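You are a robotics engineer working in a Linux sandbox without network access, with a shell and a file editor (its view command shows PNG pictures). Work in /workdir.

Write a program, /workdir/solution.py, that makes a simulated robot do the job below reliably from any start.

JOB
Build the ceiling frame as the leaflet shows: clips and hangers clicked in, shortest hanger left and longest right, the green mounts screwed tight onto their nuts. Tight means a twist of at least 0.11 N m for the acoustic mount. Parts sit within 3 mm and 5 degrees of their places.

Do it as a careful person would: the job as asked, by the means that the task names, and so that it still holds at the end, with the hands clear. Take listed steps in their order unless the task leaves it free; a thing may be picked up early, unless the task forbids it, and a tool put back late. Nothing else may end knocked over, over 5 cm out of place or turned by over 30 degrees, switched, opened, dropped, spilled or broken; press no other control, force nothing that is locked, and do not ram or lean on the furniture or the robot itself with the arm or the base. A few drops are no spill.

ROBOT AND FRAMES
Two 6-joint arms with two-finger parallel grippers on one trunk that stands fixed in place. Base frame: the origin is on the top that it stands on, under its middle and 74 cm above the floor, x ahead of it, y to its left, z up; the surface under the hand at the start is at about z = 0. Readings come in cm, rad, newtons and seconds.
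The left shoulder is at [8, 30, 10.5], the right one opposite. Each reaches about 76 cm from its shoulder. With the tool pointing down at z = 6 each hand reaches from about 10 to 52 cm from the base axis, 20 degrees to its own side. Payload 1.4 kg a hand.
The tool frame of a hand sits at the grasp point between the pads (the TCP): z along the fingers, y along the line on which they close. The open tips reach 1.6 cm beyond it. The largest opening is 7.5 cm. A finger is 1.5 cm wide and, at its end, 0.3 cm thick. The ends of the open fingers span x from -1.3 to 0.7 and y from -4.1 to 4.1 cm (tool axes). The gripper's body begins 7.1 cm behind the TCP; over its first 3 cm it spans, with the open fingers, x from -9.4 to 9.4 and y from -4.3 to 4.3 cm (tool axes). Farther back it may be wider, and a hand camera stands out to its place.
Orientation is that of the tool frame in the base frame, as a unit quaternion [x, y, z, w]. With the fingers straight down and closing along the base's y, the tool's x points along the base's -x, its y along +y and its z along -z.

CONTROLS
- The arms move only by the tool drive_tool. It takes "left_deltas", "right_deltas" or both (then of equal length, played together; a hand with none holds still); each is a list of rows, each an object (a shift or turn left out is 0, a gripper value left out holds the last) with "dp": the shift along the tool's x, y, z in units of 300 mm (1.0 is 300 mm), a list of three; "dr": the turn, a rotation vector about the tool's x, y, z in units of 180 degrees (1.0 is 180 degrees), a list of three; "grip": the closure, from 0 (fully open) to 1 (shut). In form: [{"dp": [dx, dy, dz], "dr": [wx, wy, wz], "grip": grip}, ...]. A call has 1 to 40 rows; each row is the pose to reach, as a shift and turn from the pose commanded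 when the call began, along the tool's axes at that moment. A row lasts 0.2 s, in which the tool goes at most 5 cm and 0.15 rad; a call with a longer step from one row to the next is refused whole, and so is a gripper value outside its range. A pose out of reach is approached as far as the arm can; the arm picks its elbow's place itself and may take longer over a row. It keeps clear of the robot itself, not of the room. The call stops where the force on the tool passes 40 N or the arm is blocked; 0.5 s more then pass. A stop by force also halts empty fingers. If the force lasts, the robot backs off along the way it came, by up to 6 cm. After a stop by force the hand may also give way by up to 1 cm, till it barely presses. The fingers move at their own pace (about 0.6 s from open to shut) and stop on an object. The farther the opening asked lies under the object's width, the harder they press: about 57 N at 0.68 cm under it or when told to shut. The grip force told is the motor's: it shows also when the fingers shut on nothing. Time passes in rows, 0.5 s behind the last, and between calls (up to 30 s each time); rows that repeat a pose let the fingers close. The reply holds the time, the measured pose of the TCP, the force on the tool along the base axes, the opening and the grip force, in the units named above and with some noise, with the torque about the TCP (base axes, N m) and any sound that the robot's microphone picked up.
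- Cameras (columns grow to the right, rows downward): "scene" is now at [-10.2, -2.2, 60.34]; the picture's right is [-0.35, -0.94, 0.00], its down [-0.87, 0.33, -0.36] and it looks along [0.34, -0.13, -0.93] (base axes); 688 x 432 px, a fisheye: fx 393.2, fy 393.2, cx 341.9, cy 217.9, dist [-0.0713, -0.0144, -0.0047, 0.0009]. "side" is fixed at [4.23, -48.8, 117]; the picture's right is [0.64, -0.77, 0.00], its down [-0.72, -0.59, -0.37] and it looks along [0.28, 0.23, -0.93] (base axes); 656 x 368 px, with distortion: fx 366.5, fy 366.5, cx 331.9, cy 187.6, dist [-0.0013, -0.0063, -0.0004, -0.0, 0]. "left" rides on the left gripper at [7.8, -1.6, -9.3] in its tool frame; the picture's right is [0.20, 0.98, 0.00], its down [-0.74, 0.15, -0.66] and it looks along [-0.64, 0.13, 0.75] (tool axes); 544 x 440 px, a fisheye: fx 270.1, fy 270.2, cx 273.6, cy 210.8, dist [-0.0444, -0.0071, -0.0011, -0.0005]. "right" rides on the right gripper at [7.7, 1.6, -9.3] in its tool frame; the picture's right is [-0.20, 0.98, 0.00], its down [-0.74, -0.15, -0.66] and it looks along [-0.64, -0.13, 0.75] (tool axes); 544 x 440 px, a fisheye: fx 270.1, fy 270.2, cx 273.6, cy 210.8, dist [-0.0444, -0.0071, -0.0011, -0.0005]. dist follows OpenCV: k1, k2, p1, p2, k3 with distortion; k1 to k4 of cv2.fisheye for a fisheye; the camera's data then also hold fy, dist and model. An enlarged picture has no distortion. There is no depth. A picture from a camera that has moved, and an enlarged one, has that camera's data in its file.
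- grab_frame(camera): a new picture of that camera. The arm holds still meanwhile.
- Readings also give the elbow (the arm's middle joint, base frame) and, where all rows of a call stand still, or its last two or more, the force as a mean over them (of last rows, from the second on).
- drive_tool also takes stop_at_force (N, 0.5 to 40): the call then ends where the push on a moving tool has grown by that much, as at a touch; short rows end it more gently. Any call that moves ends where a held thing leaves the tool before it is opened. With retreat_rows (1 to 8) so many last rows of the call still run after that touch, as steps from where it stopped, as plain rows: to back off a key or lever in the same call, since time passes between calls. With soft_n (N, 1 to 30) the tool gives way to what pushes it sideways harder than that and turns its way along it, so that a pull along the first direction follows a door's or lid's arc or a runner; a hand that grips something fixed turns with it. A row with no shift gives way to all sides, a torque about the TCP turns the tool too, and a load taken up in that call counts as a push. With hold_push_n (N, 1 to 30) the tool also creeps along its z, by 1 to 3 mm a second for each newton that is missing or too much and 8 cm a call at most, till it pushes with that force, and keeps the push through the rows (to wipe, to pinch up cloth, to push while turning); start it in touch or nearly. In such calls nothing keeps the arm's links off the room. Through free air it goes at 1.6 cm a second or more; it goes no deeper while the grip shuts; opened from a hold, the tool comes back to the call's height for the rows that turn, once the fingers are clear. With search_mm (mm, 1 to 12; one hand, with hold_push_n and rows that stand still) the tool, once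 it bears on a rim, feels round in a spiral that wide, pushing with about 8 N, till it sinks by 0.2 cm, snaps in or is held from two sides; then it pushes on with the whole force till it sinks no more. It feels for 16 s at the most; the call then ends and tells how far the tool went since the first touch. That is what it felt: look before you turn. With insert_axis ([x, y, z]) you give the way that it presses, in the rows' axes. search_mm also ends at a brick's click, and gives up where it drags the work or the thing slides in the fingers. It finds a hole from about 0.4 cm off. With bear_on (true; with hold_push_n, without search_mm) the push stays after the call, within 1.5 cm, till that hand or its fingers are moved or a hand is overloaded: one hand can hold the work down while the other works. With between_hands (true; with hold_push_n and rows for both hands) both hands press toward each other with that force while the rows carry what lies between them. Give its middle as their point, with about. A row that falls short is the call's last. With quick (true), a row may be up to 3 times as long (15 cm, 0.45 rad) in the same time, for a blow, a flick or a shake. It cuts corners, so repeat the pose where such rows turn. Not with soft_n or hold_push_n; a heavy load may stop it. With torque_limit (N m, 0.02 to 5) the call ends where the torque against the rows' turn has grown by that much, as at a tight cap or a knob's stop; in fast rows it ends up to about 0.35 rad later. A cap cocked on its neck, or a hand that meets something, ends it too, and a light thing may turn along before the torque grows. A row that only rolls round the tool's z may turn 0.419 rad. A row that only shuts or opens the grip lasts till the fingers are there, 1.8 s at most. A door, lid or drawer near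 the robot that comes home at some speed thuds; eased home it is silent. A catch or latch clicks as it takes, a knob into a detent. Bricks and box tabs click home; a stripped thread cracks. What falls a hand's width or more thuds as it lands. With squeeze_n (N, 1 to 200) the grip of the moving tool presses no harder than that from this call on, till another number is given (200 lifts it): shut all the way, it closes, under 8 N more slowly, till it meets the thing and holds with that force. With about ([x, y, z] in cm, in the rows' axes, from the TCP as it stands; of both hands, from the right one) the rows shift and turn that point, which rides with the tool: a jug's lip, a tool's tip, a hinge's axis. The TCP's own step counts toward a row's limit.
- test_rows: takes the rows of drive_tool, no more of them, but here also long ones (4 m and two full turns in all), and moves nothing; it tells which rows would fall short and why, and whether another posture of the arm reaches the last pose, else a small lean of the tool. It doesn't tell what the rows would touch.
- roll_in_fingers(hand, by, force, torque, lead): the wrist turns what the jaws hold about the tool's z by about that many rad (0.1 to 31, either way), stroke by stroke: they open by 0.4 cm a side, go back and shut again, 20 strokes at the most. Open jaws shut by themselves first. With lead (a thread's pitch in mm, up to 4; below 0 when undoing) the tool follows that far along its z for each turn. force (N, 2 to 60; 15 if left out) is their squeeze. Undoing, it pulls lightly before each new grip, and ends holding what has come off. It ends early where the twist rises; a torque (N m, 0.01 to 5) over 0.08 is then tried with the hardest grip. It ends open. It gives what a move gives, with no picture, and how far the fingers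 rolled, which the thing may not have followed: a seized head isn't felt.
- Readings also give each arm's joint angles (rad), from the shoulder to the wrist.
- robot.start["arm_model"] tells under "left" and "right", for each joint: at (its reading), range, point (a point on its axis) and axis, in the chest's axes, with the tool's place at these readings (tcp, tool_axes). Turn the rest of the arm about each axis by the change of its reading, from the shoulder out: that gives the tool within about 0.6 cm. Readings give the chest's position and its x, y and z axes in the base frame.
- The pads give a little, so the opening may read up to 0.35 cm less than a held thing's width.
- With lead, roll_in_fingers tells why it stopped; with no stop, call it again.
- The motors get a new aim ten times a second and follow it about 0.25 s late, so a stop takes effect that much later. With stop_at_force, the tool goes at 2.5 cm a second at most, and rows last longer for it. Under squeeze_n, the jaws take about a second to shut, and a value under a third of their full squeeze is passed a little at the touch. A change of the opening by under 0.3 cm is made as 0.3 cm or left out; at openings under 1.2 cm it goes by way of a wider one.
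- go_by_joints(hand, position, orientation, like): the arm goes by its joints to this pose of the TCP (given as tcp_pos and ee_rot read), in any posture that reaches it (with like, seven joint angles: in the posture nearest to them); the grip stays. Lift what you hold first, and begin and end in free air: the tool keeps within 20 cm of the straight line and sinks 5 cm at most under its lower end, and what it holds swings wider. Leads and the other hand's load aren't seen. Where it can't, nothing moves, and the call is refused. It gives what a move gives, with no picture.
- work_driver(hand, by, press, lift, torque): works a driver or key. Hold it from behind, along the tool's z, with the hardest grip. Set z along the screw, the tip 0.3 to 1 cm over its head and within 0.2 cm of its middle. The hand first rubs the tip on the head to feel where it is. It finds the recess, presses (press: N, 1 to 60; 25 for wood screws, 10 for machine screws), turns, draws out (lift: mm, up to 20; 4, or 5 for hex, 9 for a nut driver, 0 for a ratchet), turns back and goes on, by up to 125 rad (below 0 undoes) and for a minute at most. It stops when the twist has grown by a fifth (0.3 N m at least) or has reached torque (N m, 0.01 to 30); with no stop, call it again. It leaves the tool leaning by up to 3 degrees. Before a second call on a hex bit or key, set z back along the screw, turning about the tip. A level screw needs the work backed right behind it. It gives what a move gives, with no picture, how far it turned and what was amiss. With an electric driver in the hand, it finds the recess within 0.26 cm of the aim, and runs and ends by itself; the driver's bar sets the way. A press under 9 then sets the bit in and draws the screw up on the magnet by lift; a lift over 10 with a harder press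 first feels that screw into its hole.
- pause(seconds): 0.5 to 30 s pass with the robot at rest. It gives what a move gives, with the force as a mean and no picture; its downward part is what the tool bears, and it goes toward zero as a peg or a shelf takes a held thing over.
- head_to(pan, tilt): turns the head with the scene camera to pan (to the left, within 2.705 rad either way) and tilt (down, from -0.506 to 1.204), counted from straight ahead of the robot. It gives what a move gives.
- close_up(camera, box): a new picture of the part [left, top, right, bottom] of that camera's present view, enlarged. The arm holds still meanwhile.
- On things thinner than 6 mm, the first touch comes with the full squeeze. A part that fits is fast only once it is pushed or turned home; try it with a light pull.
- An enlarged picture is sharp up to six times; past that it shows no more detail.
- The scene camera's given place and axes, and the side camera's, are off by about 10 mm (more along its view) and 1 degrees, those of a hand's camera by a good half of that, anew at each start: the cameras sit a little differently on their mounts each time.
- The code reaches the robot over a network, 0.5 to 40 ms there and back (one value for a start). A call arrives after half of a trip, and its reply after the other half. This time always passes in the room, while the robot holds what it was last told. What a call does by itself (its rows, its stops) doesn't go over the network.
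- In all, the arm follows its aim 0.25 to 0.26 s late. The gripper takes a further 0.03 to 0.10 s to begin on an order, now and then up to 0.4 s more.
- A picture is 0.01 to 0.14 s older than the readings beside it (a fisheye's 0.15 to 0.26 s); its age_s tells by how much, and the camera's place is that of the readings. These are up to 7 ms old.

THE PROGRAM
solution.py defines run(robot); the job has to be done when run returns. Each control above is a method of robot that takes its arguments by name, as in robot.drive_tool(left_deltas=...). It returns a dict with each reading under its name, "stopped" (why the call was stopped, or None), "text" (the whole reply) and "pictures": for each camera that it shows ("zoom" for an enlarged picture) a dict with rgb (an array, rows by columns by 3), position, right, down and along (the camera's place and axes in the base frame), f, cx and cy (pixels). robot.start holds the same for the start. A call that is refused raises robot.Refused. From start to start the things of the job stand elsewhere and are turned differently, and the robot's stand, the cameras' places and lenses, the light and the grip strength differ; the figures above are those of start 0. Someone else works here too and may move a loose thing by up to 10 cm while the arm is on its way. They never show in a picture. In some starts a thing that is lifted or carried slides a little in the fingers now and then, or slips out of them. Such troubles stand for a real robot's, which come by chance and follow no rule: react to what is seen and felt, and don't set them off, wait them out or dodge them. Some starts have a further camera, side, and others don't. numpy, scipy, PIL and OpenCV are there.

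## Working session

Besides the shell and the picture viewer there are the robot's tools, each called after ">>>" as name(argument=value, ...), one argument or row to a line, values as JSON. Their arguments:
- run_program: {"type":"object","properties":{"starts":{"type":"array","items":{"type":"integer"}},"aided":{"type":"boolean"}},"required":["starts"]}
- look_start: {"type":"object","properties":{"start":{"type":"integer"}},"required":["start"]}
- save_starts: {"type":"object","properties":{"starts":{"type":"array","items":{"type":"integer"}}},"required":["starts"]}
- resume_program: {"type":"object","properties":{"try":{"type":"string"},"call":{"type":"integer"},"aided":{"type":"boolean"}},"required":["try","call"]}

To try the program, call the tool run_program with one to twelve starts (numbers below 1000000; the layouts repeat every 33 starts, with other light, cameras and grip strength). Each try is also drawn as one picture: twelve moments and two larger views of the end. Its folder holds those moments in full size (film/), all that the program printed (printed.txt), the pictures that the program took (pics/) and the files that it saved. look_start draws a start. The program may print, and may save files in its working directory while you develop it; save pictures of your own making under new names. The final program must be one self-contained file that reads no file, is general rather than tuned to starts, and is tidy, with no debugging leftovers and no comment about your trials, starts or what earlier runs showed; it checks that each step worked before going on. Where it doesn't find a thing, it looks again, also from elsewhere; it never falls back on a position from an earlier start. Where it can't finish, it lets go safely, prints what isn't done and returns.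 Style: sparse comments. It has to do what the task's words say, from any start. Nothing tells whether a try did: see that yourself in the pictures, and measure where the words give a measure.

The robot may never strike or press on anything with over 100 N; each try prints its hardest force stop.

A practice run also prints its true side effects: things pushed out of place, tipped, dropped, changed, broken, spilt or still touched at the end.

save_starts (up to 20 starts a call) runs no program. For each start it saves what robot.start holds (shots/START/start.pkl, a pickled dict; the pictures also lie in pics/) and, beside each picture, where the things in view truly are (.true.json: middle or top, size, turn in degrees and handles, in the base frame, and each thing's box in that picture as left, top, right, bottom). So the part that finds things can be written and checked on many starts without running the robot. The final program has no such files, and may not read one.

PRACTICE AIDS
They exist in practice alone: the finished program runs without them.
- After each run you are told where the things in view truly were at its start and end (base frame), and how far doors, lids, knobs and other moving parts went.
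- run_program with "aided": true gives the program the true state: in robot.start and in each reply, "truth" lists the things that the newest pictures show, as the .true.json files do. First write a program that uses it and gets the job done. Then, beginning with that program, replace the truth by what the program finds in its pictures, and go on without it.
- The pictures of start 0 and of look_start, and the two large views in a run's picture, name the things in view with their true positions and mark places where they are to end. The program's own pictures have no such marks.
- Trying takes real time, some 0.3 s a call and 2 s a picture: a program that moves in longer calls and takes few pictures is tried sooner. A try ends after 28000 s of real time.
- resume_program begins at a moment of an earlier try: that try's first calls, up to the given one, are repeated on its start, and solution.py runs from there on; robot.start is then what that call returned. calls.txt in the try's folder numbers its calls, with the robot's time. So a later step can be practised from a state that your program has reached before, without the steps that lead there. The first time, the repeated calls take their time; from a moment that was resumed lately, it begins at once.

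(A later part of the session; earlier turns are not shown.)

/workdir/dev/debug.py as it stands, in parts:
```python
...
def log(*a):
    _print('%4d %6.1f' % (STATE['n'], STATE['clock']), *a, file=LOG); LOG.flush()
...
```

>>> run_program(
  starts=[74,37,43,48,49,50,53,54,55,57,58,79],
)

```text
start 74: the program ran to its end; ended at 2015 s after 1186 calls; force stops 0; side effects: none; picture: runs/042_start74/film.png
truly, at the start (base frame, cm): long channel middle [33.1, -0.8, 0.9], turned -2.0 degrees; long channel middle [25.0, -8.6, 0.9], turned 178.0 degrees; short channel middle [29.9, 46.7, 0.9], turned 3.0 degrees; short channel middle [33.0, 54.5, 0.9], turned 0.0 degrees; short channel middle [35.6, 62.3, 0.9], turned 0.0 degrees; saddle clip middle [3.7, -12.0, 1.6], turned 140.0 degrees; saddle clip middle [23.5, -21.1, 1.6], turned 131.0 degrees; saddle clip middle [34.6, -22.7, 1.6], turned -13.0 degrees; saddle clip middle [23.2, -32.6, 1.6], turned 111.0 degrees; saddle clip middle [46.2, -11.0, 1.6], turned -27.0 degrees; saddle clip middle [45.6, -27.9, 1.6], turned -44.0 degrees; short hanger middle [34.3, 78.4, 1.3], turned -147.0 degrees; medium hanger middle [50.5, 69.6, 1.3], turned -11.0 degrees; long hanger middle [15.3, 75.2, 1.0], turned -23.0 degrees; acoustic mount middle [46.9, 46.3, 1.5], turned -7.0 degrees; acoustic mount middle [62.5, 50.8, 1.5], turned 33.0 degrees
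truly, at the end (base frame, cm): long channel middle [28.8, 23.0, 2.1], turned -90.0 degrees; long channel middle [43.2, 23.0, 2.1], turned 90.0 degrees; short channel middle [36.0, 33.5, 3.9], turned 0.0 degrees; short channel middle [36.0, 23.0, 3.9], turned 0.0 degrees; short channel middle [36.0, 12.5, 3.9], turned 0.0 degrees; saddle clip middle [43.2, 12.5, 3.5], turned -90.0 degrees; saddle clip middle [28.8, 33.5, 3.5], turned 90.0 degrees; saddle clip middle [28.8, 23.0, 3.5], turned -91.0 degrees; saddle clip middle [28.8, 12.5, 3.5], turned -90.0 degrees; saddle clip middle [43.2, 23.0, 3.5], turned 90.0 degrees; saddle clip middle [43.2, 33.5, 3.5], turned 91.0 degrees; short hanger middle [36.0, 33.5, 7.0], turned 180.0 degrees; medium hanger middle [36.0, 23.0, 8.0], turned 0.0 degrees; long hanger middle [36.0, 12.5, 9.0], turned 180.0 degrees; acoustic mount middle [36.0, 33.5, 11.0], turned 17.0 degrees; acoustic mount middle [36.0, 23.0, 13.0], turned 24.0 degrees
345: Setback: the clip does not go in
357: Setback: the clip does not go in
662: Setback: the short hanger is gone
758: Setback: the medium hanger is gone
1030: Setback: the mount does not go in
1186: The ceiling frame is built.
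real 2941 s, cpu 345 s

start 37: the program ran to its end; ended at 2062 s after 1218 calls; force stops 0; side effects: none; picture: runs/042_start37/film.png
truly, at the start (base frame, cm): long channel middle [27.5, -40.4, 0.9], turned 176.0 degrees; long channel middle [39.3, -49.5, 0.9], turned -1.0 degrees; short channel middle [33.0, 4.9, 0.9], turned -2.0 degrees; short channel middle [39.5, 14.3, 0.9], turned -3.0 degrees; short channel middle [30.5, 21.3, 0.9], turned 0.0 degrees; saddle clip middle [15.6, -48.8, 1.6], turned -103.0 degrees; saddle clip middle [25.0, -63.1, 1.6], turned -55.0 degrees; saddle clip middle [32.9, -57.0, 1.6], turned -69.0 degrees; saddle clip middle [44.1, -71.9, 1.6], turned -71.0 degrees; saddle clip middle [41.0, -58.4, 1.6], turned -98.0 degrees; saddle clip middle [49.5, -59.0, 1.6], turned -5.0 degrees; short hanger middle [18.5, 38.5, 1.3], turned 175.0 degrees; medium hanger middle [54.9, 37.1, 1.3], turned 106.0 degrees; long hanger middle [11.0, 16.6, 1.0], turned -162.0 degrees; acoustic mount middle [55.4, 6.5, 1.5], turned -7.0 degrees; acoustic mount middle [61.2, 13.1, 1.5], turned -152.0 degrees
truly, at the end (base frame, cm): long channel middle [28.8, -17.0, 2.1], turned -90.0 degrees; long channel middle [43.2, -17.0, 2.1], turned 90.0 degrees; short channel middle [36.0, -27.5, 3.9], turned 0.0 degrees; short channel middle [36.0, -6.5, 3.9], turned 0.0 degrees; short channel middle [36.0, -17.0, 3.9], turned 0.0 degrees; saddle clip middle [28.8, -27.5, 3.5], turned -89.0 degrees; saddle clip middle [28.8, -17.0, 3.5], turned -90.0 degrees; saddle clip middle [28.8, -6.5, 3.5], turned -89.0 degrees; saddle clip middle [43.2, -6.5, 3.5], turned 90.0 degrees; saddle clip middle [43.2, -27.5, 3.5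], turned -90.0 degrees; saddle clip middle [43.2, -17.0, 3.5], turned 91.0 degrees; short hanger middle [36.0, -6.5, 7.0], turned -1.0 degrees; medium hanger middle [36.0, -17.0, 8.0], turned -1.0 degrees; long hanger middle [36.0, -27.5, 9.0], turned -1.0 degrees; acoustic mount middle [36.0, -6.5, 11.0], turned 16.0 degrees; acoustic mount middle [36.0, -17.0, 13.0], turned -157.0 degrees
701: Setback: the medium hanger is gone
711: Setback: the medium hanger is gone
795: Setback: the long hanger is gone
1148: Setback: the mount does not go in
1218: The ceiling frame is built.
real 2974 s, cpu 359 s

start 43: the program ran to its end; ended at 1921 s after 1158 calls; force stops 0; side effects: none; picture: runs/042_start43/film.png
truly, at the start (base frame, cm): long channel middle [35.6, -41.2, 0.9], turned 0.0 degrees; long channel middle [29.6, -49.1, 0.9], turned -6.0 degrees; short channel middle [35.4, 15.3, 0.9], turned 104.0 degrees; short channel middle [14.7, -4.2, 0.9], turned 108.0 degrees; short channel middle [12.3, 17.1, 0.9], turned 0.0 degrees; saddle clip middle [26.0, -62.0, 1.6], turned -75.0 degrees; saddle clip middle [19.2, -60.3, 1.6], turned 86.0 degrees; saddle clip middle [33.0, -57.6, 1.6], turned -91.0 degrees; saddle clip middle [26.1, -72.9, 1.6], turned 125.0 degrees; saddle clip middle [41.7, -58.2, 1.6], turned -109.0 degrees; saddle clip middle [52.7, -58.5, 1.6], turned 153.0 degrees; short hanger middle [35.5, 35.8, 1.3], turned -54.0 degrees; medium hanger middle [47.5, 36.0, 1.3], turned -71.0 degrees; long hanger middle [18.0, 27.6, 1.0], turned -44.0 degrees; acoustic mount middle [46.5, 8.2, 1.5], turned 140.0 degrees; acoustic mount middle [56.0, 12.4, 1.5], turned -19.0 degrees
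truly, at the end (base frame, cm): long channel middle [43.2, -17.0, 2.1], turned 90.0 degrees; long channel middle [28.8, -17.0, 2.1], turned 90.0 degrees; short channel middle [36.0, -6.5, 3.9], turned 180.0 degrees; short channel middle [36.0, -27.5, 3.9], turned 0.0 degrees; short channel middle [36.0, -17.0, 3.9], turned 0.0 degrees; saddle clip middle [28.8, -6.5, 3.5], turned -89.0 degrees; saddle clip middle [28.8, -27.5, 3.5], turned 91.0 degrees; saddle clip middle [28.8, -17.0, 3.5], turned -89.0 degrees; saddle clip middle [43.2, -17.0, 3.5], turned -90.0 degrees; saddle clip middle [43.2, -27.5, 3.5], turned -90.0 degrees; saddle clip middle [43.2, -6.5, 3.5], turned -90.0 degrees; short hanger middle [36.0, -6.5, 7.0], turned -1.0 degrees; medium hanger middle [36.0, -17.0, 8.0], turned 0.0 degrees; long hanger middle [36.0, -27.5, 9.0], turned 0.0 degrees; acoustic mount middle [36.0, -6.5, 11.0], turned 130.0 degrees; acoustic mount middle [36.0, -17.0, 13.0], turned -27.0 degrees
1158: The ceiling frame is built.
real 2666 s, cpu 260 s

start 48: the program ran to its end; ended at 1927 s after 1077 calls; force stops 0; side effects: none; picture: runs/042_start48/film.png
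truly, at the start (base frame, cm): long channel middle [36.4, -40.9, 0.9], turned -1.0 degrees; long channel middle [39.1, -75.8, 0.9], turned 178.0 degrees; short channel middle [33.9, 6.6, 0.9], turned -2.0 degrees; short channel middle [31.8, 15.2, 0.9], turned 3.0 degrees; short channel middle [26.5, 22.6, 0.9], turned 0.0 degrees; saddle clip middle [19.5, -50.3, 1.6], turned 158.0 degrees; saddle clip middle [11.6, -59.1, 1.6], turned -36.0 degrees; saddle clip middle [35.2, -59.4, 1.6], turned -131.0 degrees; saddle clip middle [25.7, -59.0, 1.6], turned 81.0 degrees; saddle clip middle [40.4, -48.9, 1.6], turned -24.0 degrees; saddle clip middle [40.8, -67.6, 1.6], turned 18.0 degrees; short hanger middle [37.7, 37.0, 1.3], turned -123.0 degrees; medium hanger middle [50.2, 37.0, 1.3], turned -148.0 degrees; long hanger middle [21.0, 34.3, 1.0], turned 133.0 degrees; acoustic mount middle [59.5, 9.1, 1.5], turned 127.0 degrees; acoustic mount middle [48.8, 19.6, 1.5], turned -177.0 degrees
truly, at the end (base frame, cm): long channel middle [28.8, -17.0, 2.1], turned 90.0 degrees; long channel middle [43.2, -17.0, 2.1], turned -90.0 degrees; short channel middle [35.9, -27.5, 3.9], turned 0.0 degrees; short channel middle [36.0, -6.5, 3.9], turned 0.0 degrees; short channel middle [36.0, -17.0, 3.9], turned 180.0 degrees; saddle clip middle [28.8, -27.5, 3.5], turned -90.0 degrees; saddle clip middle [28.8, -17.0, 3.5], turned 89.0 degrees; saddle clip middle [43.2, -27.5, 3.5], turned -90.0 degrees; saddle clip middle [28.8, -6.5, 3.5], turned 90.0 degrees; saddle clip middle [43.2, -17.0, 3.5], turned 90.0 degrees; saddle clip middle [43.1, -6.5, 3.5], turned 90.0 degrees; short hanger middle [36.0, -6.5, 7.0], turned -179.0 degrees; medium hanger middle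 [36.0, -17.0, 8.0], turned 0.0 degrees; long hanger middle [35.9, -27.5, 9.0], turned 1.0 degrees; acoustic mount middle [36.0, -6.5, 11.0], turned 110.0 degrees; acoustic mount middle [36.0, -17.0, 13.0], turned -165.0 degrees
160: Setback: the long channel is not seen in the fingers
531: Setback: the short hanger is gone
541: Setback: the short hanger is gone
1077: The ceiling frame is built.
real 2572 s, cpu 233 s

start 49: the program ran to its end; ended at 2382 s after 1772 calls; force stops 0; side effects: none; picture: runs/042_start49/film.png
truly, at the start (base frame, cm): long channel middle [31.2, 1.1, 0.9], turned -1.0 degrees; long channel middle [39.1, -7.2, 0.9], turned -179.0 degrees; short channel middle [21.6, 42.7, 0.9], turned -171.0 degrees; short channel middle [29.0, 51.4, 0.9], turned 1.0 degrees; short channel middle [34.2, 59.8, 0.9], turned 2.0 degrees; saddle clip middle [11.3, -2.9, 1.6], turned 1.0 degrees; saddle clip middle [28.7, -15.5, 1.6], turned -62.0 degrees; saddle clip middle [43.0, -20.7, 1.6], turned -87.0 degrees; saddle clip middle [30.7, -30.5, 1.6], turned 114.0 degrees; saddle clip middle [59.9, -3.6, 1.6], turned 46.0 degrees; saddle clip middle [45.0, -29.3, 1.6], turned -105.0 degrees; short hanger middle [34.6, 78.9, 1.3], turned 159.0 degrees; medium hanger middle [31.2, 70.2, 1.3], turned 35.0 degrees; long hanger middle [14.4, 71.8, 1.0], turned -15.0 degrees; acoustic mount middle [45.8, 48.9, 1.5], turned -48.0 degrees; acoustic mount middle [56.7, 54.2, 1.5], turned -44.0 degrees
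truly, at the end (base frame, cm): long channel middle [28.8, 23.1, 2.1], turned -90.0 degrees; long channel middle [43.2, 23.1, 2.1], turned 90.0 degrees; short channel middle [36.0, 23.0, 3.9], turned -180.0 degrees; short channel middle [35.9, 33.6, 3.9], turned 0.0 degrees; short channel middle [36.0, 12.5, 3.9], turned 0.0 degrees; saddle clip middle [43.2, 23.1, 3.5], turned -90.0 degrees; saddle clip middle [28.8, 23.1, 3.5], turned 90.0 degrees; saddle clip middle [28.8, 33.6, 3.5], turned 89.0 degrees; saddle clip middle [28.7, 12.6, 3.5], turned -90.0 degrees; saddle clip middle [43.2, 12.6, 3.5], turned 89.0 degrees; saddle clip middle [38.3, 3.5, 2.2], turned -101.0 degrees; short hanger middle [34.6, 78.9, 1.3], turned 159.0 degrees; medium hanger middle [31.2, 70.2, 1.3], turned 35.0 degrees; long hanger middle [14.4, 71.8, 1.0], turned -15.0 degrees; acoustic mount middle [45.8, 48.9, 1.5], turned -48.0 degrees; acoustic mount middle [56.7, 54.2, 1.5], turned -44.0 degrees
373: Setback: the clip is gone
557: Setback: the clip is gone
684: Setback: the clip is gone
935: Setback: the clip is gone
1772: Not done: clip, short hanger, medium hanger, long hanger, mount, mount, mount
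real 3837 s, cpu 916 s

start 50: the program ran to its end; ended at 2069 s after 1209 calls; force stops 1, the hardest at 40 N; side effects: none; picture: runs/042_start50/film.png
truly, at the start (base frame, cm): long channel middle [29.0, -10.1, 0.9], turned 0.0 degrees; long channel middle [25.5, -17.9, 0.9], turned 3.0 degrees; short channel middle [28.6, 34.7, 0.9], turned 4.0 degrees; short channel middle [34.5, 43.5, 0.9], turned -4.0 degrees; short channel middle [26.7, 54.5, 0.9], turned -171.0 degrees; saddle clip middle [24.4, -34.9, 1.6], turned 131.0 degrees; saddle clip middle [30.0, -44.1, 1.6], turned 114.0 degrees; saddle clip middle [30.6, -25.3, 1.6], turned -92.0 degrees; saddle clip middle [37.7, -36.3, 1.6], turned -92.0 degrees; saddle clip middle [42.8, -25.9, 1.6], turned -77.0 degrees; saddle clip middle [48.5, -34.6, 1.6], turned 8.0 degrees; short hanger middle [32.2, 65.4, 1.3], turned 28.0 degrees; medium hanger middle [52.3, 53.2, 1.3], turned -132.0 degrees; long hanger middle [17.5, 65.6, 1.0], turned 152.0 degrees; acoustic mount middle [51.7, 43.0, 1.5], turned -155.0 degrees; acoustic mount middle [64.0, 47.9, 1.5], turned -125.0 degrees
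truly, at the end (base frame, cm): long channel middle [28.8, 13.0, 2.1], turned -90.0 degrees; long channel middle [43.2, 13.0, 2.1], turned 90.0 degrees; short channel middle [36.0, 23.5, 3.9], turned 0.0 degrees; short channel middle [36.0, 13.0, 3.9], turned 0.0 degrees; short channel middle [36.0, 2.5, 3.9], turned 180.0 degrees; saddle clip middle [43.2, 13.0, 3.5], turned -91.0 degrees; saddle clip middle [43.2, 2.5, 3.5], turned 90.0 degrees; saddle clip middle [28.8, 2.5, 3.5], turned -90.0 degrees; saddle clip middle [43.2, 23.5, 3.5], turned 90.0 degrees; saddle clip middle [28.8, 23.5, 3.5], turned 89.0 degrees; saddle clip middle [28.8, 13.0, 3.5], turned 90.0 degrees; short hanger middle [36.0, 23.5, 7.0], turned 0.0 degrees; medium hanger middle [36.0, 13.0, 8.0], turned 180.0 degrees; long hanger middle [36.0, 2.5, 9.0], turned 179.0 degrees; acoustic mount middle [36.0, 23.5, 11.0], turned -120.0 degrees; acoustic mount middle [36.0, 13.0, 13.0], turned -103.0 degrees
1209: The ceiling frame is built.
real 2991 s, cpu 366 s

start 53: the program ran to its end; ended at 1901 s after 1109 calls; force stops 0; side effects: none; picture: runs/042_start53/film.png
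truly, at the start (base frame, cm): long channel middle [34.1, -48.3, 0.9], turned 1.0 degrees; long channel middle [47.0, -58.8, 0.9], turned 0.0 degrees; short channel middle [30.6, -3.7, 0.9], turned -5.0 degrees; short channel middle [33.4, 5.2, 0.9], turned -3.0 degrees; short channel middle [33.0, 12.5, 0.9], turned -1.0 degrees; saddle clip middle [14.3, -64.1, 1.6], turned -9.0 degrees; saddle clip middle [19.0, -76.2, 1.6], turned -6.0 degrees; saddle clip middle [22.8, -68.5, 1.6], turned -145.0 degrees; saddle clip middle [36.9, -75.9, 1.6], turned 160.0 degrees; saddle clip middle [39.4, -67.2, 1.6], turned -114.0 degrees; saddle clip middle [54.0, -77.4, 1.6], turned -96.0 degrees; short hanger middle [31.5, 22.6, 1.3], turned -85.0 degrees; medium hanger middle [43.5, 20.7, 1.3], turned -126.0 degrees; long hanger middle [12.5, 11.5, 1.0], turned -85.0 degrees; acoustic mount middle [52.4, -1.8, 1.5], turned -94.0 degrees; acoustic mount middle [52.3, 15.5, 1.5], turned -25.0 degrees
truly, at the end (base frame, cm): long channel middle [28.8, -26.9, 2.1], turned 90.0 degrees; long channel middle [43.2, -27.0, 2.1], turned -90.0 degrees; short channel middle [36.0, -27.0, 3.9], turned 0.0 degrees; short channel middle [36.0, -37.5, 3.9], turned 0.0 degrees; short channel middle [36.0, -16.5, 3.9], turned 0.0 degrees; saddle clip middle [28.8, -26.9, 3.5], turned 90.0 degrees; saddle clip middle [28.8, -16.4, 3.5], turned 90.0 degrees; saddle clip middle [28.8, -37.4, 3.5], turned -90.0 degrees; saddle clip middle [43.2, -37.5, 3.5], turned 90.0 degrees; saddle clip middle [43.2, -27.0, 3.5], turned -90.0 degrees; saddle clip middle [43.2, -16.5, 3.5], turned -90.0 degrees; short hanger middle [36.0, -16.5, 7.0], turned 0.0 degrees; medium hanger middle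 [36.0, -27.0, 8.0], turned 0.0 degrees; long hanger middle [36.0, -37.5, 9.0], turned 0.0 degrees; acoustic mount middle [36.0, -16.5, 11.0], turned -79.0 degrees; acoustic mount middle [36.0, -27.0, 13.0], turned -49.0 degrees
202: Setback: the right hand has met something
372: Setback: the clip is gone
522: Setback: no way is found to bring the clip to its place
1109: The ceiling frame is built.
real 2737 s, cpu 296 s

start 54: the program ran to its end; ended at 2098 s after 1309 calls; force stops 0; side effects: none; picture: runs/042_start54/film.png
truly, at the start (base frame, cm): long channel middle [34.9, -51.0, 0.9], turned 1.0 degrees; long channel middle [41.0, -58.3, 0.9], turned 0.0 degrees; short channel middle [34.2, 1.7, 0.9], turned -178.0 degrees; short channel middle [10.4, 6.7, 0.9], turned 99.0 degrees; short channel middle [28.1, 9.1, 0.9], turned -4.0 degrees; saddle clip middle [23.9, -69.5, 1.6], turned -92.0 degrees; saddle clip middle [11.0, -80.3, 1.6], turned 46.0 degrees; saddle clip middle [20.6, -61.0, 1.6], turned -123.0 degrees; saddle clip middle [30.0, -83.3, 1.6], turned 63.0 degrees; saddle clip middle [53.8, -73.2, 1.6], turned -82.0 degrees; saddle clip middle [45.6, -72.8, 1.6], turned 174.0 degrees; short hanger middle [37.1, 26.6, 1.3], turned 129.0 degrees; medium hanger middle [49.7, 20.9, 1.3], turned 31.0 degrees; long hanger middle [17.7, 29.0, 1.0], turned 115.0 degrees; acoustic mount middle [53.1, -1.1, 1.5], turned -29.0 degrees; acoustic mount middle [52.0, 10.0, 1.5], turned -176.0 degrees
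truly, at the end (base frame, cm): long channel middle [28.8, -27.0, 2.1], turned 90.0 degrees; long channel middle [43.2, -27.0, 2.1], turned 90.0 degrees; short channel middle [36.0, -27.0, 3.9], turned 180.0 degrees; short channel middle [36.0, -16.5, 3.9], turned 0.0 degrees; short channel middle [36.0, -37.5, 3.9], turned 0.0 degrees; saddle clip middle [28.8, -37.5, 3.5], turned 90.0 degrees; saddle clip middle [43.2, -27.0, 3.5], turned 90.0 degrees; saddle clip middle [28.8, -27.0, 3.5], turned -89.0 degrees; saddle clip middle [28.8, -16.5, 3.5], turned 90.0 degrees; saddle clip middle [43.2, -37.5, 3.5], turned -90.0 degrees; saddle clip middle [43.2, -16.5, 3.5], turned -90.0 degrees; short hanger middle [36.0, -16.5, 7.0], turned 0.0 degrees; medium hanger middle [36.0, -27.0, 8.0], turned -180.0 degrees; long hanger middle [36.0, -37.5, 9.0], turned 0.0 degrees; acoustic mount middle [36.0, -16.5, 11.0], turned -14.0 degrees; acoustic mount middle [36.0, -27.0, 13.0], turned -155.0 degrees
331: Setback: the clip is gone
480: Setback: the clip does not go in
704: Setback: the short hanger is gone
1071: Setback: the mount does not go in
1309: The ceiling frame is built.
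real 2820 s, cpu 267 s

start 55: the program ran to its end; ended at 2147 s after 1430 calls; force stops 0; side effects: none; picture: runs/042_start55/film.png
truly, at the start (base frame, cm): long channel middle [34.7, -29.4, 0.9], turned -2.0 degrees; long channel middle [34.5, -39.0, 0.9], turned -6.0 degrees; short channel middle [10.5, 4.2, 0.9], turned -82.0 degrees; short channel middle [39.4, 49.1, 0.9], turned 10.0 degrees; short channel middle [33.3, 19.8, 0.9], turned 165.0 degrees; saddle clip middle [23.6, -53.1, 1.6], turned 21.0 degrees; saddle clip middle [16.1, -58.4, 1.6], turned -81.0 degrees; saddle clip middle [32.6, -48.4, 1.6], turned -16.0 degrees; saddle clip middle [28.0, -62.5, 1.6], turned 40.0 degrees; saddle clip middle [47.1, -59.2, 1.6], turned 133.0 degrees; saddle clip middle [49.2, -50.6, 1.6], turned -78.0 degrees; short hanger middle [33.9, 37.6, 1.3], turned 18.0 degrees; medium hanger middle [50.4, 40.6, 1.3], turned -97.0 degrees; long hanger middle [22.1, 32.9, 1.0], turned -152.0 degrees; acoustic mount middle [50.9, 14.6, 1.5], turned -110.0 degrees; acoustic mount middle [45.7, 31.1, 1.5], turned -156.0 degrees
truly, at the end (base frame, cm): long channel middle [28.8, -7.0, 2.1], turned 90.0 degrees; long channel middle [43.3, -7.0, 2.1], turned 90.0 degrees; short channel middle [36.0, -17.5, 3.9], turned 180.0 degrees; short channel middle [35.9, -7.0, 3.9], turned 0.0 degrees; short channel middle [36.0, 3.5, 3.9], turned -180.0 degrees; saddle clip middle [28.8, -17.5, 3.5], turned 90.0 degrees; saddle clip middle [43.3, 3.5, 3.5], turned 89.0 degrees; saddle clip middle [43.3, -7.0, 3.5], turned 90.0 degrees; saddle clip middle [43.3, -17.5, 3.5], turned 90.0 degrees; saddle clip middle [28.8, 3.5, 3.5], turned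 -91.0 degrees; saddle clip middle [28.8, -7.0, 3.5], turned -90.0 degrees; short hanger middle [36.0, 3.5, 7.0], turned 180.0 degrees; medium hanger middle [35.9, -7.0, 8.0], turned 0.0 degrees; long hanger middle [36.0, -17.5, 9.0], turned 0.0 degrees; acoustic mount middle [33.2, -11.1, 2.9], turned 156.0 degrees; acoustic mount middle [35.9, -7.0, 13.0], turned -124.0 degrees
318: Setback: the clip is gone
337: Setback: the clip is gone
472: Setback: the clip is gone
553: Setback: the clip does not go in
917: Setback: the mount is gone
1132: Setback: the mount is gone
1242: Setback: the mount is gone
1354: Setback: no way is found to bring the mount to its place
1357: Setback: no way is found to bring the mount to its place
1360: Setback: no way is found to bring the mount to its place
1363: Setback: no way is found to bring the mount to its place
1366: Setback: no way is found to bring the mount to its place
1369: Setback: no way is found to bring the mount to its place
1372: Setback: no way is found to bring the mount to its place
1375: Setback: no way is found to bring the mount to its place
1378: Setback: no way is found to bring the mount to its place
1381: Setback: no way is found to bring the mount to its place
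1384: Setback: no way is found to bring the mount to its place
1387: Setback: no way is found to bring the mount to its place
1390: Setback: no way is found to bring the mount to its place
1393: Setback: no way is found to bring the mount to its place
1396: Setback: no way is found to bring the mount to its place
1399: Setback: no way is found to bring the mount to its place
1402: Setback: no way is found to bring the mount to its place
1405: Setback: no way is found to bring the mount to its place
1408: Setback: no way is found to bring the mount to its place
1411: Setback: no way is found to bring the mount to its place
1414: Setback: no way is found to bring the mount to its place
1417: Setback: no way is found to bring the mount to its place
1420: Setback: no way is found to bring the mount to its place
1423: Setback: no way is found to bring the mount to its place
1426: Setback: no way is found to bring the mount to its place
1429: Setback: no way is found to bring the mount to its place
1430: Not done: mount, mount
real 2943 s, cpu 516 s

start 57: the program ran to its end; ended at 2161 s after 1264 calls; force stops 0; side effects: none; picture: runs/042_start57/film.png
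truly, at the start (base frame, cm): long channel middle [25.0, 2.5, 0.9], turned 161.0 degrees; long channel middle [33.9, -9.8, 0.9], turned -2.0 degrees; short channel middle [36.5, 46.1, 0.9], turned 0.0 degrees; short channel middle [33.9, 54.3, 0.9], turned -2.0 degrees; short channel middle [35.3, 63.6, 0.9], turned 10.0 degrees; saddle clip middle [16.1, -17.8, 1.6], turned -99.0 degrees; saddle clip middle [24.4, -23.2, 1.6], turned -34.0 degrees; saddle clip middle [36.0, -17.7, 1.6], turned -102.0 degrees; saddle clip middle [25.3, -30.7, 1.6], turned 165.0 degrees; saddle clip middle [59.2, -19.4, 1.6], turned 163.0 degrees; saddle clip middle [50.7, -30.3, 1.6], turned 164.0 degrees; short hanger middle [21.1, 73.7, 1.3], turned -81.0 degrees; medium hanger middle [35.9, 77.0, 1.3], turned 51.0 degrees; long hanger middle [7.2, 69.1, 1.0], turned 13.0 degrees; acoustic mount middle [62.8, 48.7, 1.5], turned 163.0 degrees; acoustic mount middle [50.4, 52.8, 1.5], turned 72.0 degrees
truly, at the end (base frame, cm): long channel middle [43.2, 23.0, 2.1], turned 90.0 degrees; long channel middle [28.8, 23.0, 2.1], turned -90.0 degrees; short channel middle [36.0, 33.5, 3.9], turned 0.0 degrees; short channel middle [36.0, 23.0, 3.9], turned 0.0 degrees; short channel middle [36.0, 12.5, 3.9], turned 0.0 degrees; saddle clip middle [43.2, 33.5, 3.5], turned -91.0 degrees; saddle clip middle [43.2, 23.0, 3.5], turned 90.0 degrees; saddle clip middle [28.8, 23.0, 3.5], turned -90.0 degrees; saddle clip middle [28.8, 33.5, 3.5], turned -91.0 degrees; saddle clip middle [43.2, 12.5, 3.5], turned -91.0 degrees; saddle clip middle [28.8, 12.5, 3.5], turned 90.0 degrees; short hanger middle [36.0, 33.5, 7.0], turned 0.0 degrees; medium hanger middle [36.0, 23.0, 8.0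], turned 0.0 degrees; long hanger middle [36.0, 12.5, 9.0], turned -180.0 degrees; acoustic mount middle [36.0, 33.5, 11.0], turned 167.0 degrees; acoustic mount middle [36.0, 23.0, 13.0], turned 81.0 degrees
198: Setback: the left hand has met something
262: Setback: the right hand has met something
404: Setback: the clip does not go in
418: Setback: the clip does not go in
1264: The ceiling frame is built.
real 3061 s, cpu 370 s

start 58: the program ran to its end; ended at 1888 s after 1073 calls; force stops 0; side effects: none; picture: runs/042_start58/film.png
truly, at the start (base frame, cm): long channel middle [29.1, -28.8, 0.9], turned -4.0 degrees; long channel middle [35.5, -38.4, 0.9], turned 3.0 degrees; short channel middle [8.9, 11.0, 0.9], turned -12.0 degrees; short channel middle [33.1, 22.4, 0.9], turned -9.0 degrees; short channel middle [33.8, 34.8, 0.9], turned 2.0 degrees; saddle clip middle [24.9, -51.4, 1.6], turned 135.0 degrees; saddle clip middle [16.3, -59.3, 1.6], turned 155.0 degrees; saddle clip middle [33.2, -48.1, 1.6], turned -166.0 degrees; saddle clip middle [33.2, -57.2, 1.6], turned -175.0 degrees; saddle clip middle [40.9, -56.8, 1.6], turned 98.0 degrees; saddle clip middle [50.1, -54.1, 1.6], turned -171.0 degrees; short hanger middle [32.5, 41.0, 3.8], turned 0.0 degrees; medium hanger middle [35.8, 49.6, 1.3], turned -110.0 degrees; long hanger middle [24.9, 45.6, 1.0], turned -118.0 degrees; acoustic mount middle [43.8, 14.0, 1.5], turned -113.0 degrees; acoustic mount middle [58.9, 23.0, 1.5], turned 36.0 degrees
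truly, at the end (base frame, cm): long channel middle [28.8, -7.0, 2.1], turned 90.0 degrees; long channel middle [43.2, -7.0, 2.1], turned 90.0 degrees; short channel middle [36.0, -17.5, 3.9], turned 0.0 degrees; short channel middle [36.1, 3.5, 3.9], turned 0.0 degrees; short channel middle [36.0, -7.0, 3.9], turned 0.0 degrees; saddle clip middle [28.8, -17.5, 3.5], turned -89.0 degrees; saddle clip middle [28.8, -7.0, 3.5], turned -89.0 degrees; saddle clip middle [43.2, -17.5, 3.5], turned -90.0 degrees; saddle clip middle [28.8, 3.5, 3.5], turned -89.0 degrees; saddle clip middle [43.2, -7.0, 3.5], turned 90.0 degrees; saddle clip middle [43.2, 3.5, 3.5], turned -90.0 degrees; short hanger middle [36.1, 3.5, 7.0], turned -1.0 degrees; medium hanger middle [36.0, -7.0, 8.0], turned -1.0 degrees; long hanger middle [36.0, -17.5, 9.0], turned 0.0 degrees; acoustic mount middle [36.1, 3.5, 11.0], turned -77.0 degrees; acoustic mount middle [36.0, -7.0, 13.0], turned 20.0 degrees
199: Setback: the long channel does not go in
270: Setback: the short channel does not go in
721: Setback: the mount does not go in
1073: The ceiling frame is built.
real 2649 s, cpu 246 s

start 79: the program ran to its end; ended at 1919 s after 1151 calls; force stops 0; side effects: none; picture: runs/042_start79/film.png
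truly, at the start (base frame, cm): long channel middle [21.4, -50.5, 0.9], turned 175.0 degrees; long channel middle [39.5, -59.0, 0.9], turned 178.0 degrees; short channel middle [34.7, -4.1, 0.9], turned 0.0 degrees; short channel middle [35.5, 7.4, 0.9], turned -5.0 degrees; short channel middle [12.2, 2.3, 0.9], turned 69.0 degrees; saddle clip middle [15.2, -60.9, 1.6], turned 20.0 degrees; saddle clip middle [22.9, -72.8, 1.6], turned -39.0 degrees; saddle clip middle [31.4, -68.8, 1.6], turned -92.0 degrees; saddle clip middle [30.7, -76.7, 1.6], turned -92.0 degrees; saddle clip middle [47.1, -71.2, 1.6], turned -99.0 degrees; saddle clip middle [38.3, -67.3, 1.6], turned -92.0 degrees; short hanger middle [44.8, 26.5, 1.3], turned 128.0 degrees; medium hanger middle [44.6, 19.5, 1.3], turned 99.0 degrees; long hanger middle [31.8, 19.6, 1.0], turned 104.0 degrees; acoustic mount middle [54.5, -0.6, 1.5], turned -148.0 degrees; acoustic mount middle [64.5, -0.5, 1.5], turned 57.0 degrees
truly, at the end (base frame, cm): long channel middle [28.8, -27.0, 2.1], turned -90.0 degrees; long channel middle [43.3, -27.0, 2.1], turned -90.0 degrees; short channel middle [36.1, -27.0, 3.9], turned 0.0 degrees; short channel middle [36.0, -37.5, 3.9], turned 0.0 degrees; short channel middle [36.1, -16.5, 3.9], turned 0.0 degrees; saddle clip middle [28.8, -37.5, 3.5], turned 89.0 degrees; saddle clip middle [28.8, -27.0, 3.5], turned 90.0 degrees; saddle clip middle [28.9, -16.5, 3.5], turned -90.0 degrees; saddle clip middle [43.3, -37.5, 3.5], turned -91.0 degrees; saddle clip middle [43.3, -16.5, 3.5], turned -91.0 degrees; saddle clip middle [43.3, -27.0, 3.5], turned -90.0 degrees; short hanger middle [36.1, -16.5, 7.0], turned 1.0 degrees; medium hanger middle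 [36.1, -27.0, 8.0], turned 0.0 degrees; long hanger middle [36.0, -37.5, 9.0], turned 0.0 degrees; acoustic mount middle [36.1, -16.5, 11.0], turned -114.0 degrees; acoustic mount middle [36.1, -27.0, 13.0], turned 56.0 degrees
591: Setback: the short hanger is gone
626: Setback: the short hanger is gone
635: Setback: the short hanger is gone
1151: The ceiling frame is built.
real 2720 s, cpu 274 s
```

```bash
cd /workdir; cat > dev/gone.sh <<'E'
for d in runs/$1_*; do grep -B${2:-3} "PRINT Setback.*gone" $d/log.txt | grep -v "PRINT\|^--" | sed 's/ M \[[^]]*\]//; s/  */ /g' | cut -c1-150 | awk -v d=${d##*start} '/trouble/{print d": "$1" "$6" "$8" "$9" << "last} {last=$0}' | cut -c1-200; done
E
bash dev/gone.sh 042
```

```text
37: 701 pick medium hanger <<  701 998.3 fit right pic 701 medium hanger s 0.40 0.55 n 353 p -1 sur 1.4 [-0.2 -0.04 -0.18 -0.17 -0.72 0.77]
37: 711 pick medium hanger <<  711 1020.2 fit right pic 711 medium hanger s 0.37 0.55 n 335 p -8 sur 1.4 [-0.17 0.15 -0.2 0.33 0.28 0.73]
37: 795 pick long hanger <<  795 1146.7 fit right pic 795 long hanger s 0.36 0.49 n 342 p -2 sur 1.4 [-0.22 -0.04 -0.2 -0.35 0.11 1.74]
48: 531 pick short hanger <<  531 797.5 fit right pic 531 short hanger s 0.41 0.59 n 398 p -6 sur 0.7 [-0.17 0.16 -0.09 -0.16 -0.03 -0.54]
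48: 541 pick short hanger <<  541 811.6 fit right pic 541 short hanger s 0.38 0.56 n 368 p -7 sur 1.2 [0.19 0.01 0.06 0.73 0.35 0. ]
49: 373 pick clip is <<  373 576.4 . drive r 5 [ 28.76 -16.07 6.51] F [ 1.4 1.1 -0.4] w 1.34 0.0 stopped in row 5 (right hand): the held thing left the tool; the commanded po
49: 557 fit clip is <<  557 827.8 . drive l 17 [34.68 7.15 9.94] F [ 0.8 0.3 -0.1] w 0.0 39.3 stopped in row 7 (left hand): the held thing left the tool; the commanded pose 
49: 684 pick clip is <<  684 985.6 fit left pic 684 clip s 0.27 0.27 n 329 p 5 sur 2.6 [-0.25 -1.88 1.7 4.59 3.85 -7.91]
49: 935 pick clip is <<  935 1291.7 fit right pic 935 clip s 0.11 0.11 n 369 p -50 sur 3.1 [ 1.66 1.95 0.33 -0.44 -0.46 -11.76]
53: 372 pick clip is <<  372 561.5 fit right pic 372 clip s 0.11 0.11 n 365 p -52 sur 2.9 [ 2.52 -2.03 -0.05 -0. -0.05 1.89]
54: 331 pick clip is <<  331 483.6 fit right pic 331 clip s 0.16 0.16 n 314 p -28 sur 3.9 [-4.07 -0.35 -0.2 0.66 -0.27 -1.02]
54: 704 pick short hanger <<  704 972.6 fit right pic 704 short hanger s 0.40 0.58 n 376 p -7 sur 1.0 [-0.23 -0.12 -0.12 -0.37 -0.33 0.6 ]
55: 318 fit clip is <<  318 453.0 . drive r 17 [ 35.46 -20.18 10.59] F [-1.3 0.7 -0.3] w 0.0 37.6 stopped in row 13 (right hand): the held thing left the tool; the commanded
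55: 337 pick clip is <<  337 477.6 . drive r 5 [ 32.52 -48.92 6.53] F [-1.6 1.4 -1.3] w 0.0 28.1 stopped in row 5 (right hand): the held thing left the tool; the commanded po
55: 472 pick clip is <<  472 672.8 fit right pic 472 clip s 0.38 0.38 n 565 p 72 sur 0.8 [-0.06 0.07 0.11 0.05 -0.02 0.24]
55: 917 pick mount is <<  917 1302.6 . drive l 6 [45.71 31.18 6.69] F [-2.7 -0.6 -2. ] w 0.0 37.6 stopped in row 5 (left hand): the held thing left the tool; the commanded pos
55: 1132 fit mount is << 1132 1697.8 . drive r 8 [38.18 -4.95 21.31] F [-2. -1.4 -2.3] w 0.0 42.2 heard: thud | stopped in row 5 (right hand): the held thing left the tool; th
55: 1242 pick mount is << 1242 1823.5 fit right pic 1242 mount s 0.24 0.24 n 203 p -2 sur 1.6 [ 0.89 0.72 -1.17 -0.99 -0.82 -5.13]
74: 662 put_down short hanger <<  662 989.4 . drive l 40 [ 42.32 -14.13 18.79] F [ 0.3 -1. 0.2] w 0.0 42.2 heard: thud | stopped in row 35 (left hand): the held thing left the tool; t
74: 758 put_down medium hanger <<  758 1148.6 . drive r 28 [26.22 -6.57 11.56] F [1.6 0.1 0.9] w 0.0 43.8 stopped in row 23 (right hand): the held thing left the tool; the commanded po
79: 591 pick short hanger <<  591 815.5 . drive l 6 [42.81 28.57 5.28] F [-0.4 -0.4 -1.2] w 0.0 39.4 stopped in row 6 (left hand): the held thing left the tool; the commanded pose
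79: 626 pick short hanger <<  626 867.2 fit right pic 626 short hanger s 0.41 0.62 n 421 p -10 sur 1.3 [-0.06 0.09 -0.17 -0.33 -0.1 -0.26]
79: 635 pick short hanger <<  635 881.8 fit right pic 635 short hanger s 0.45 0.67 n 385 p -5 sur 0.7 [ 0.14 -0.09 -0.1 -0.01 0.24 1.32]
```

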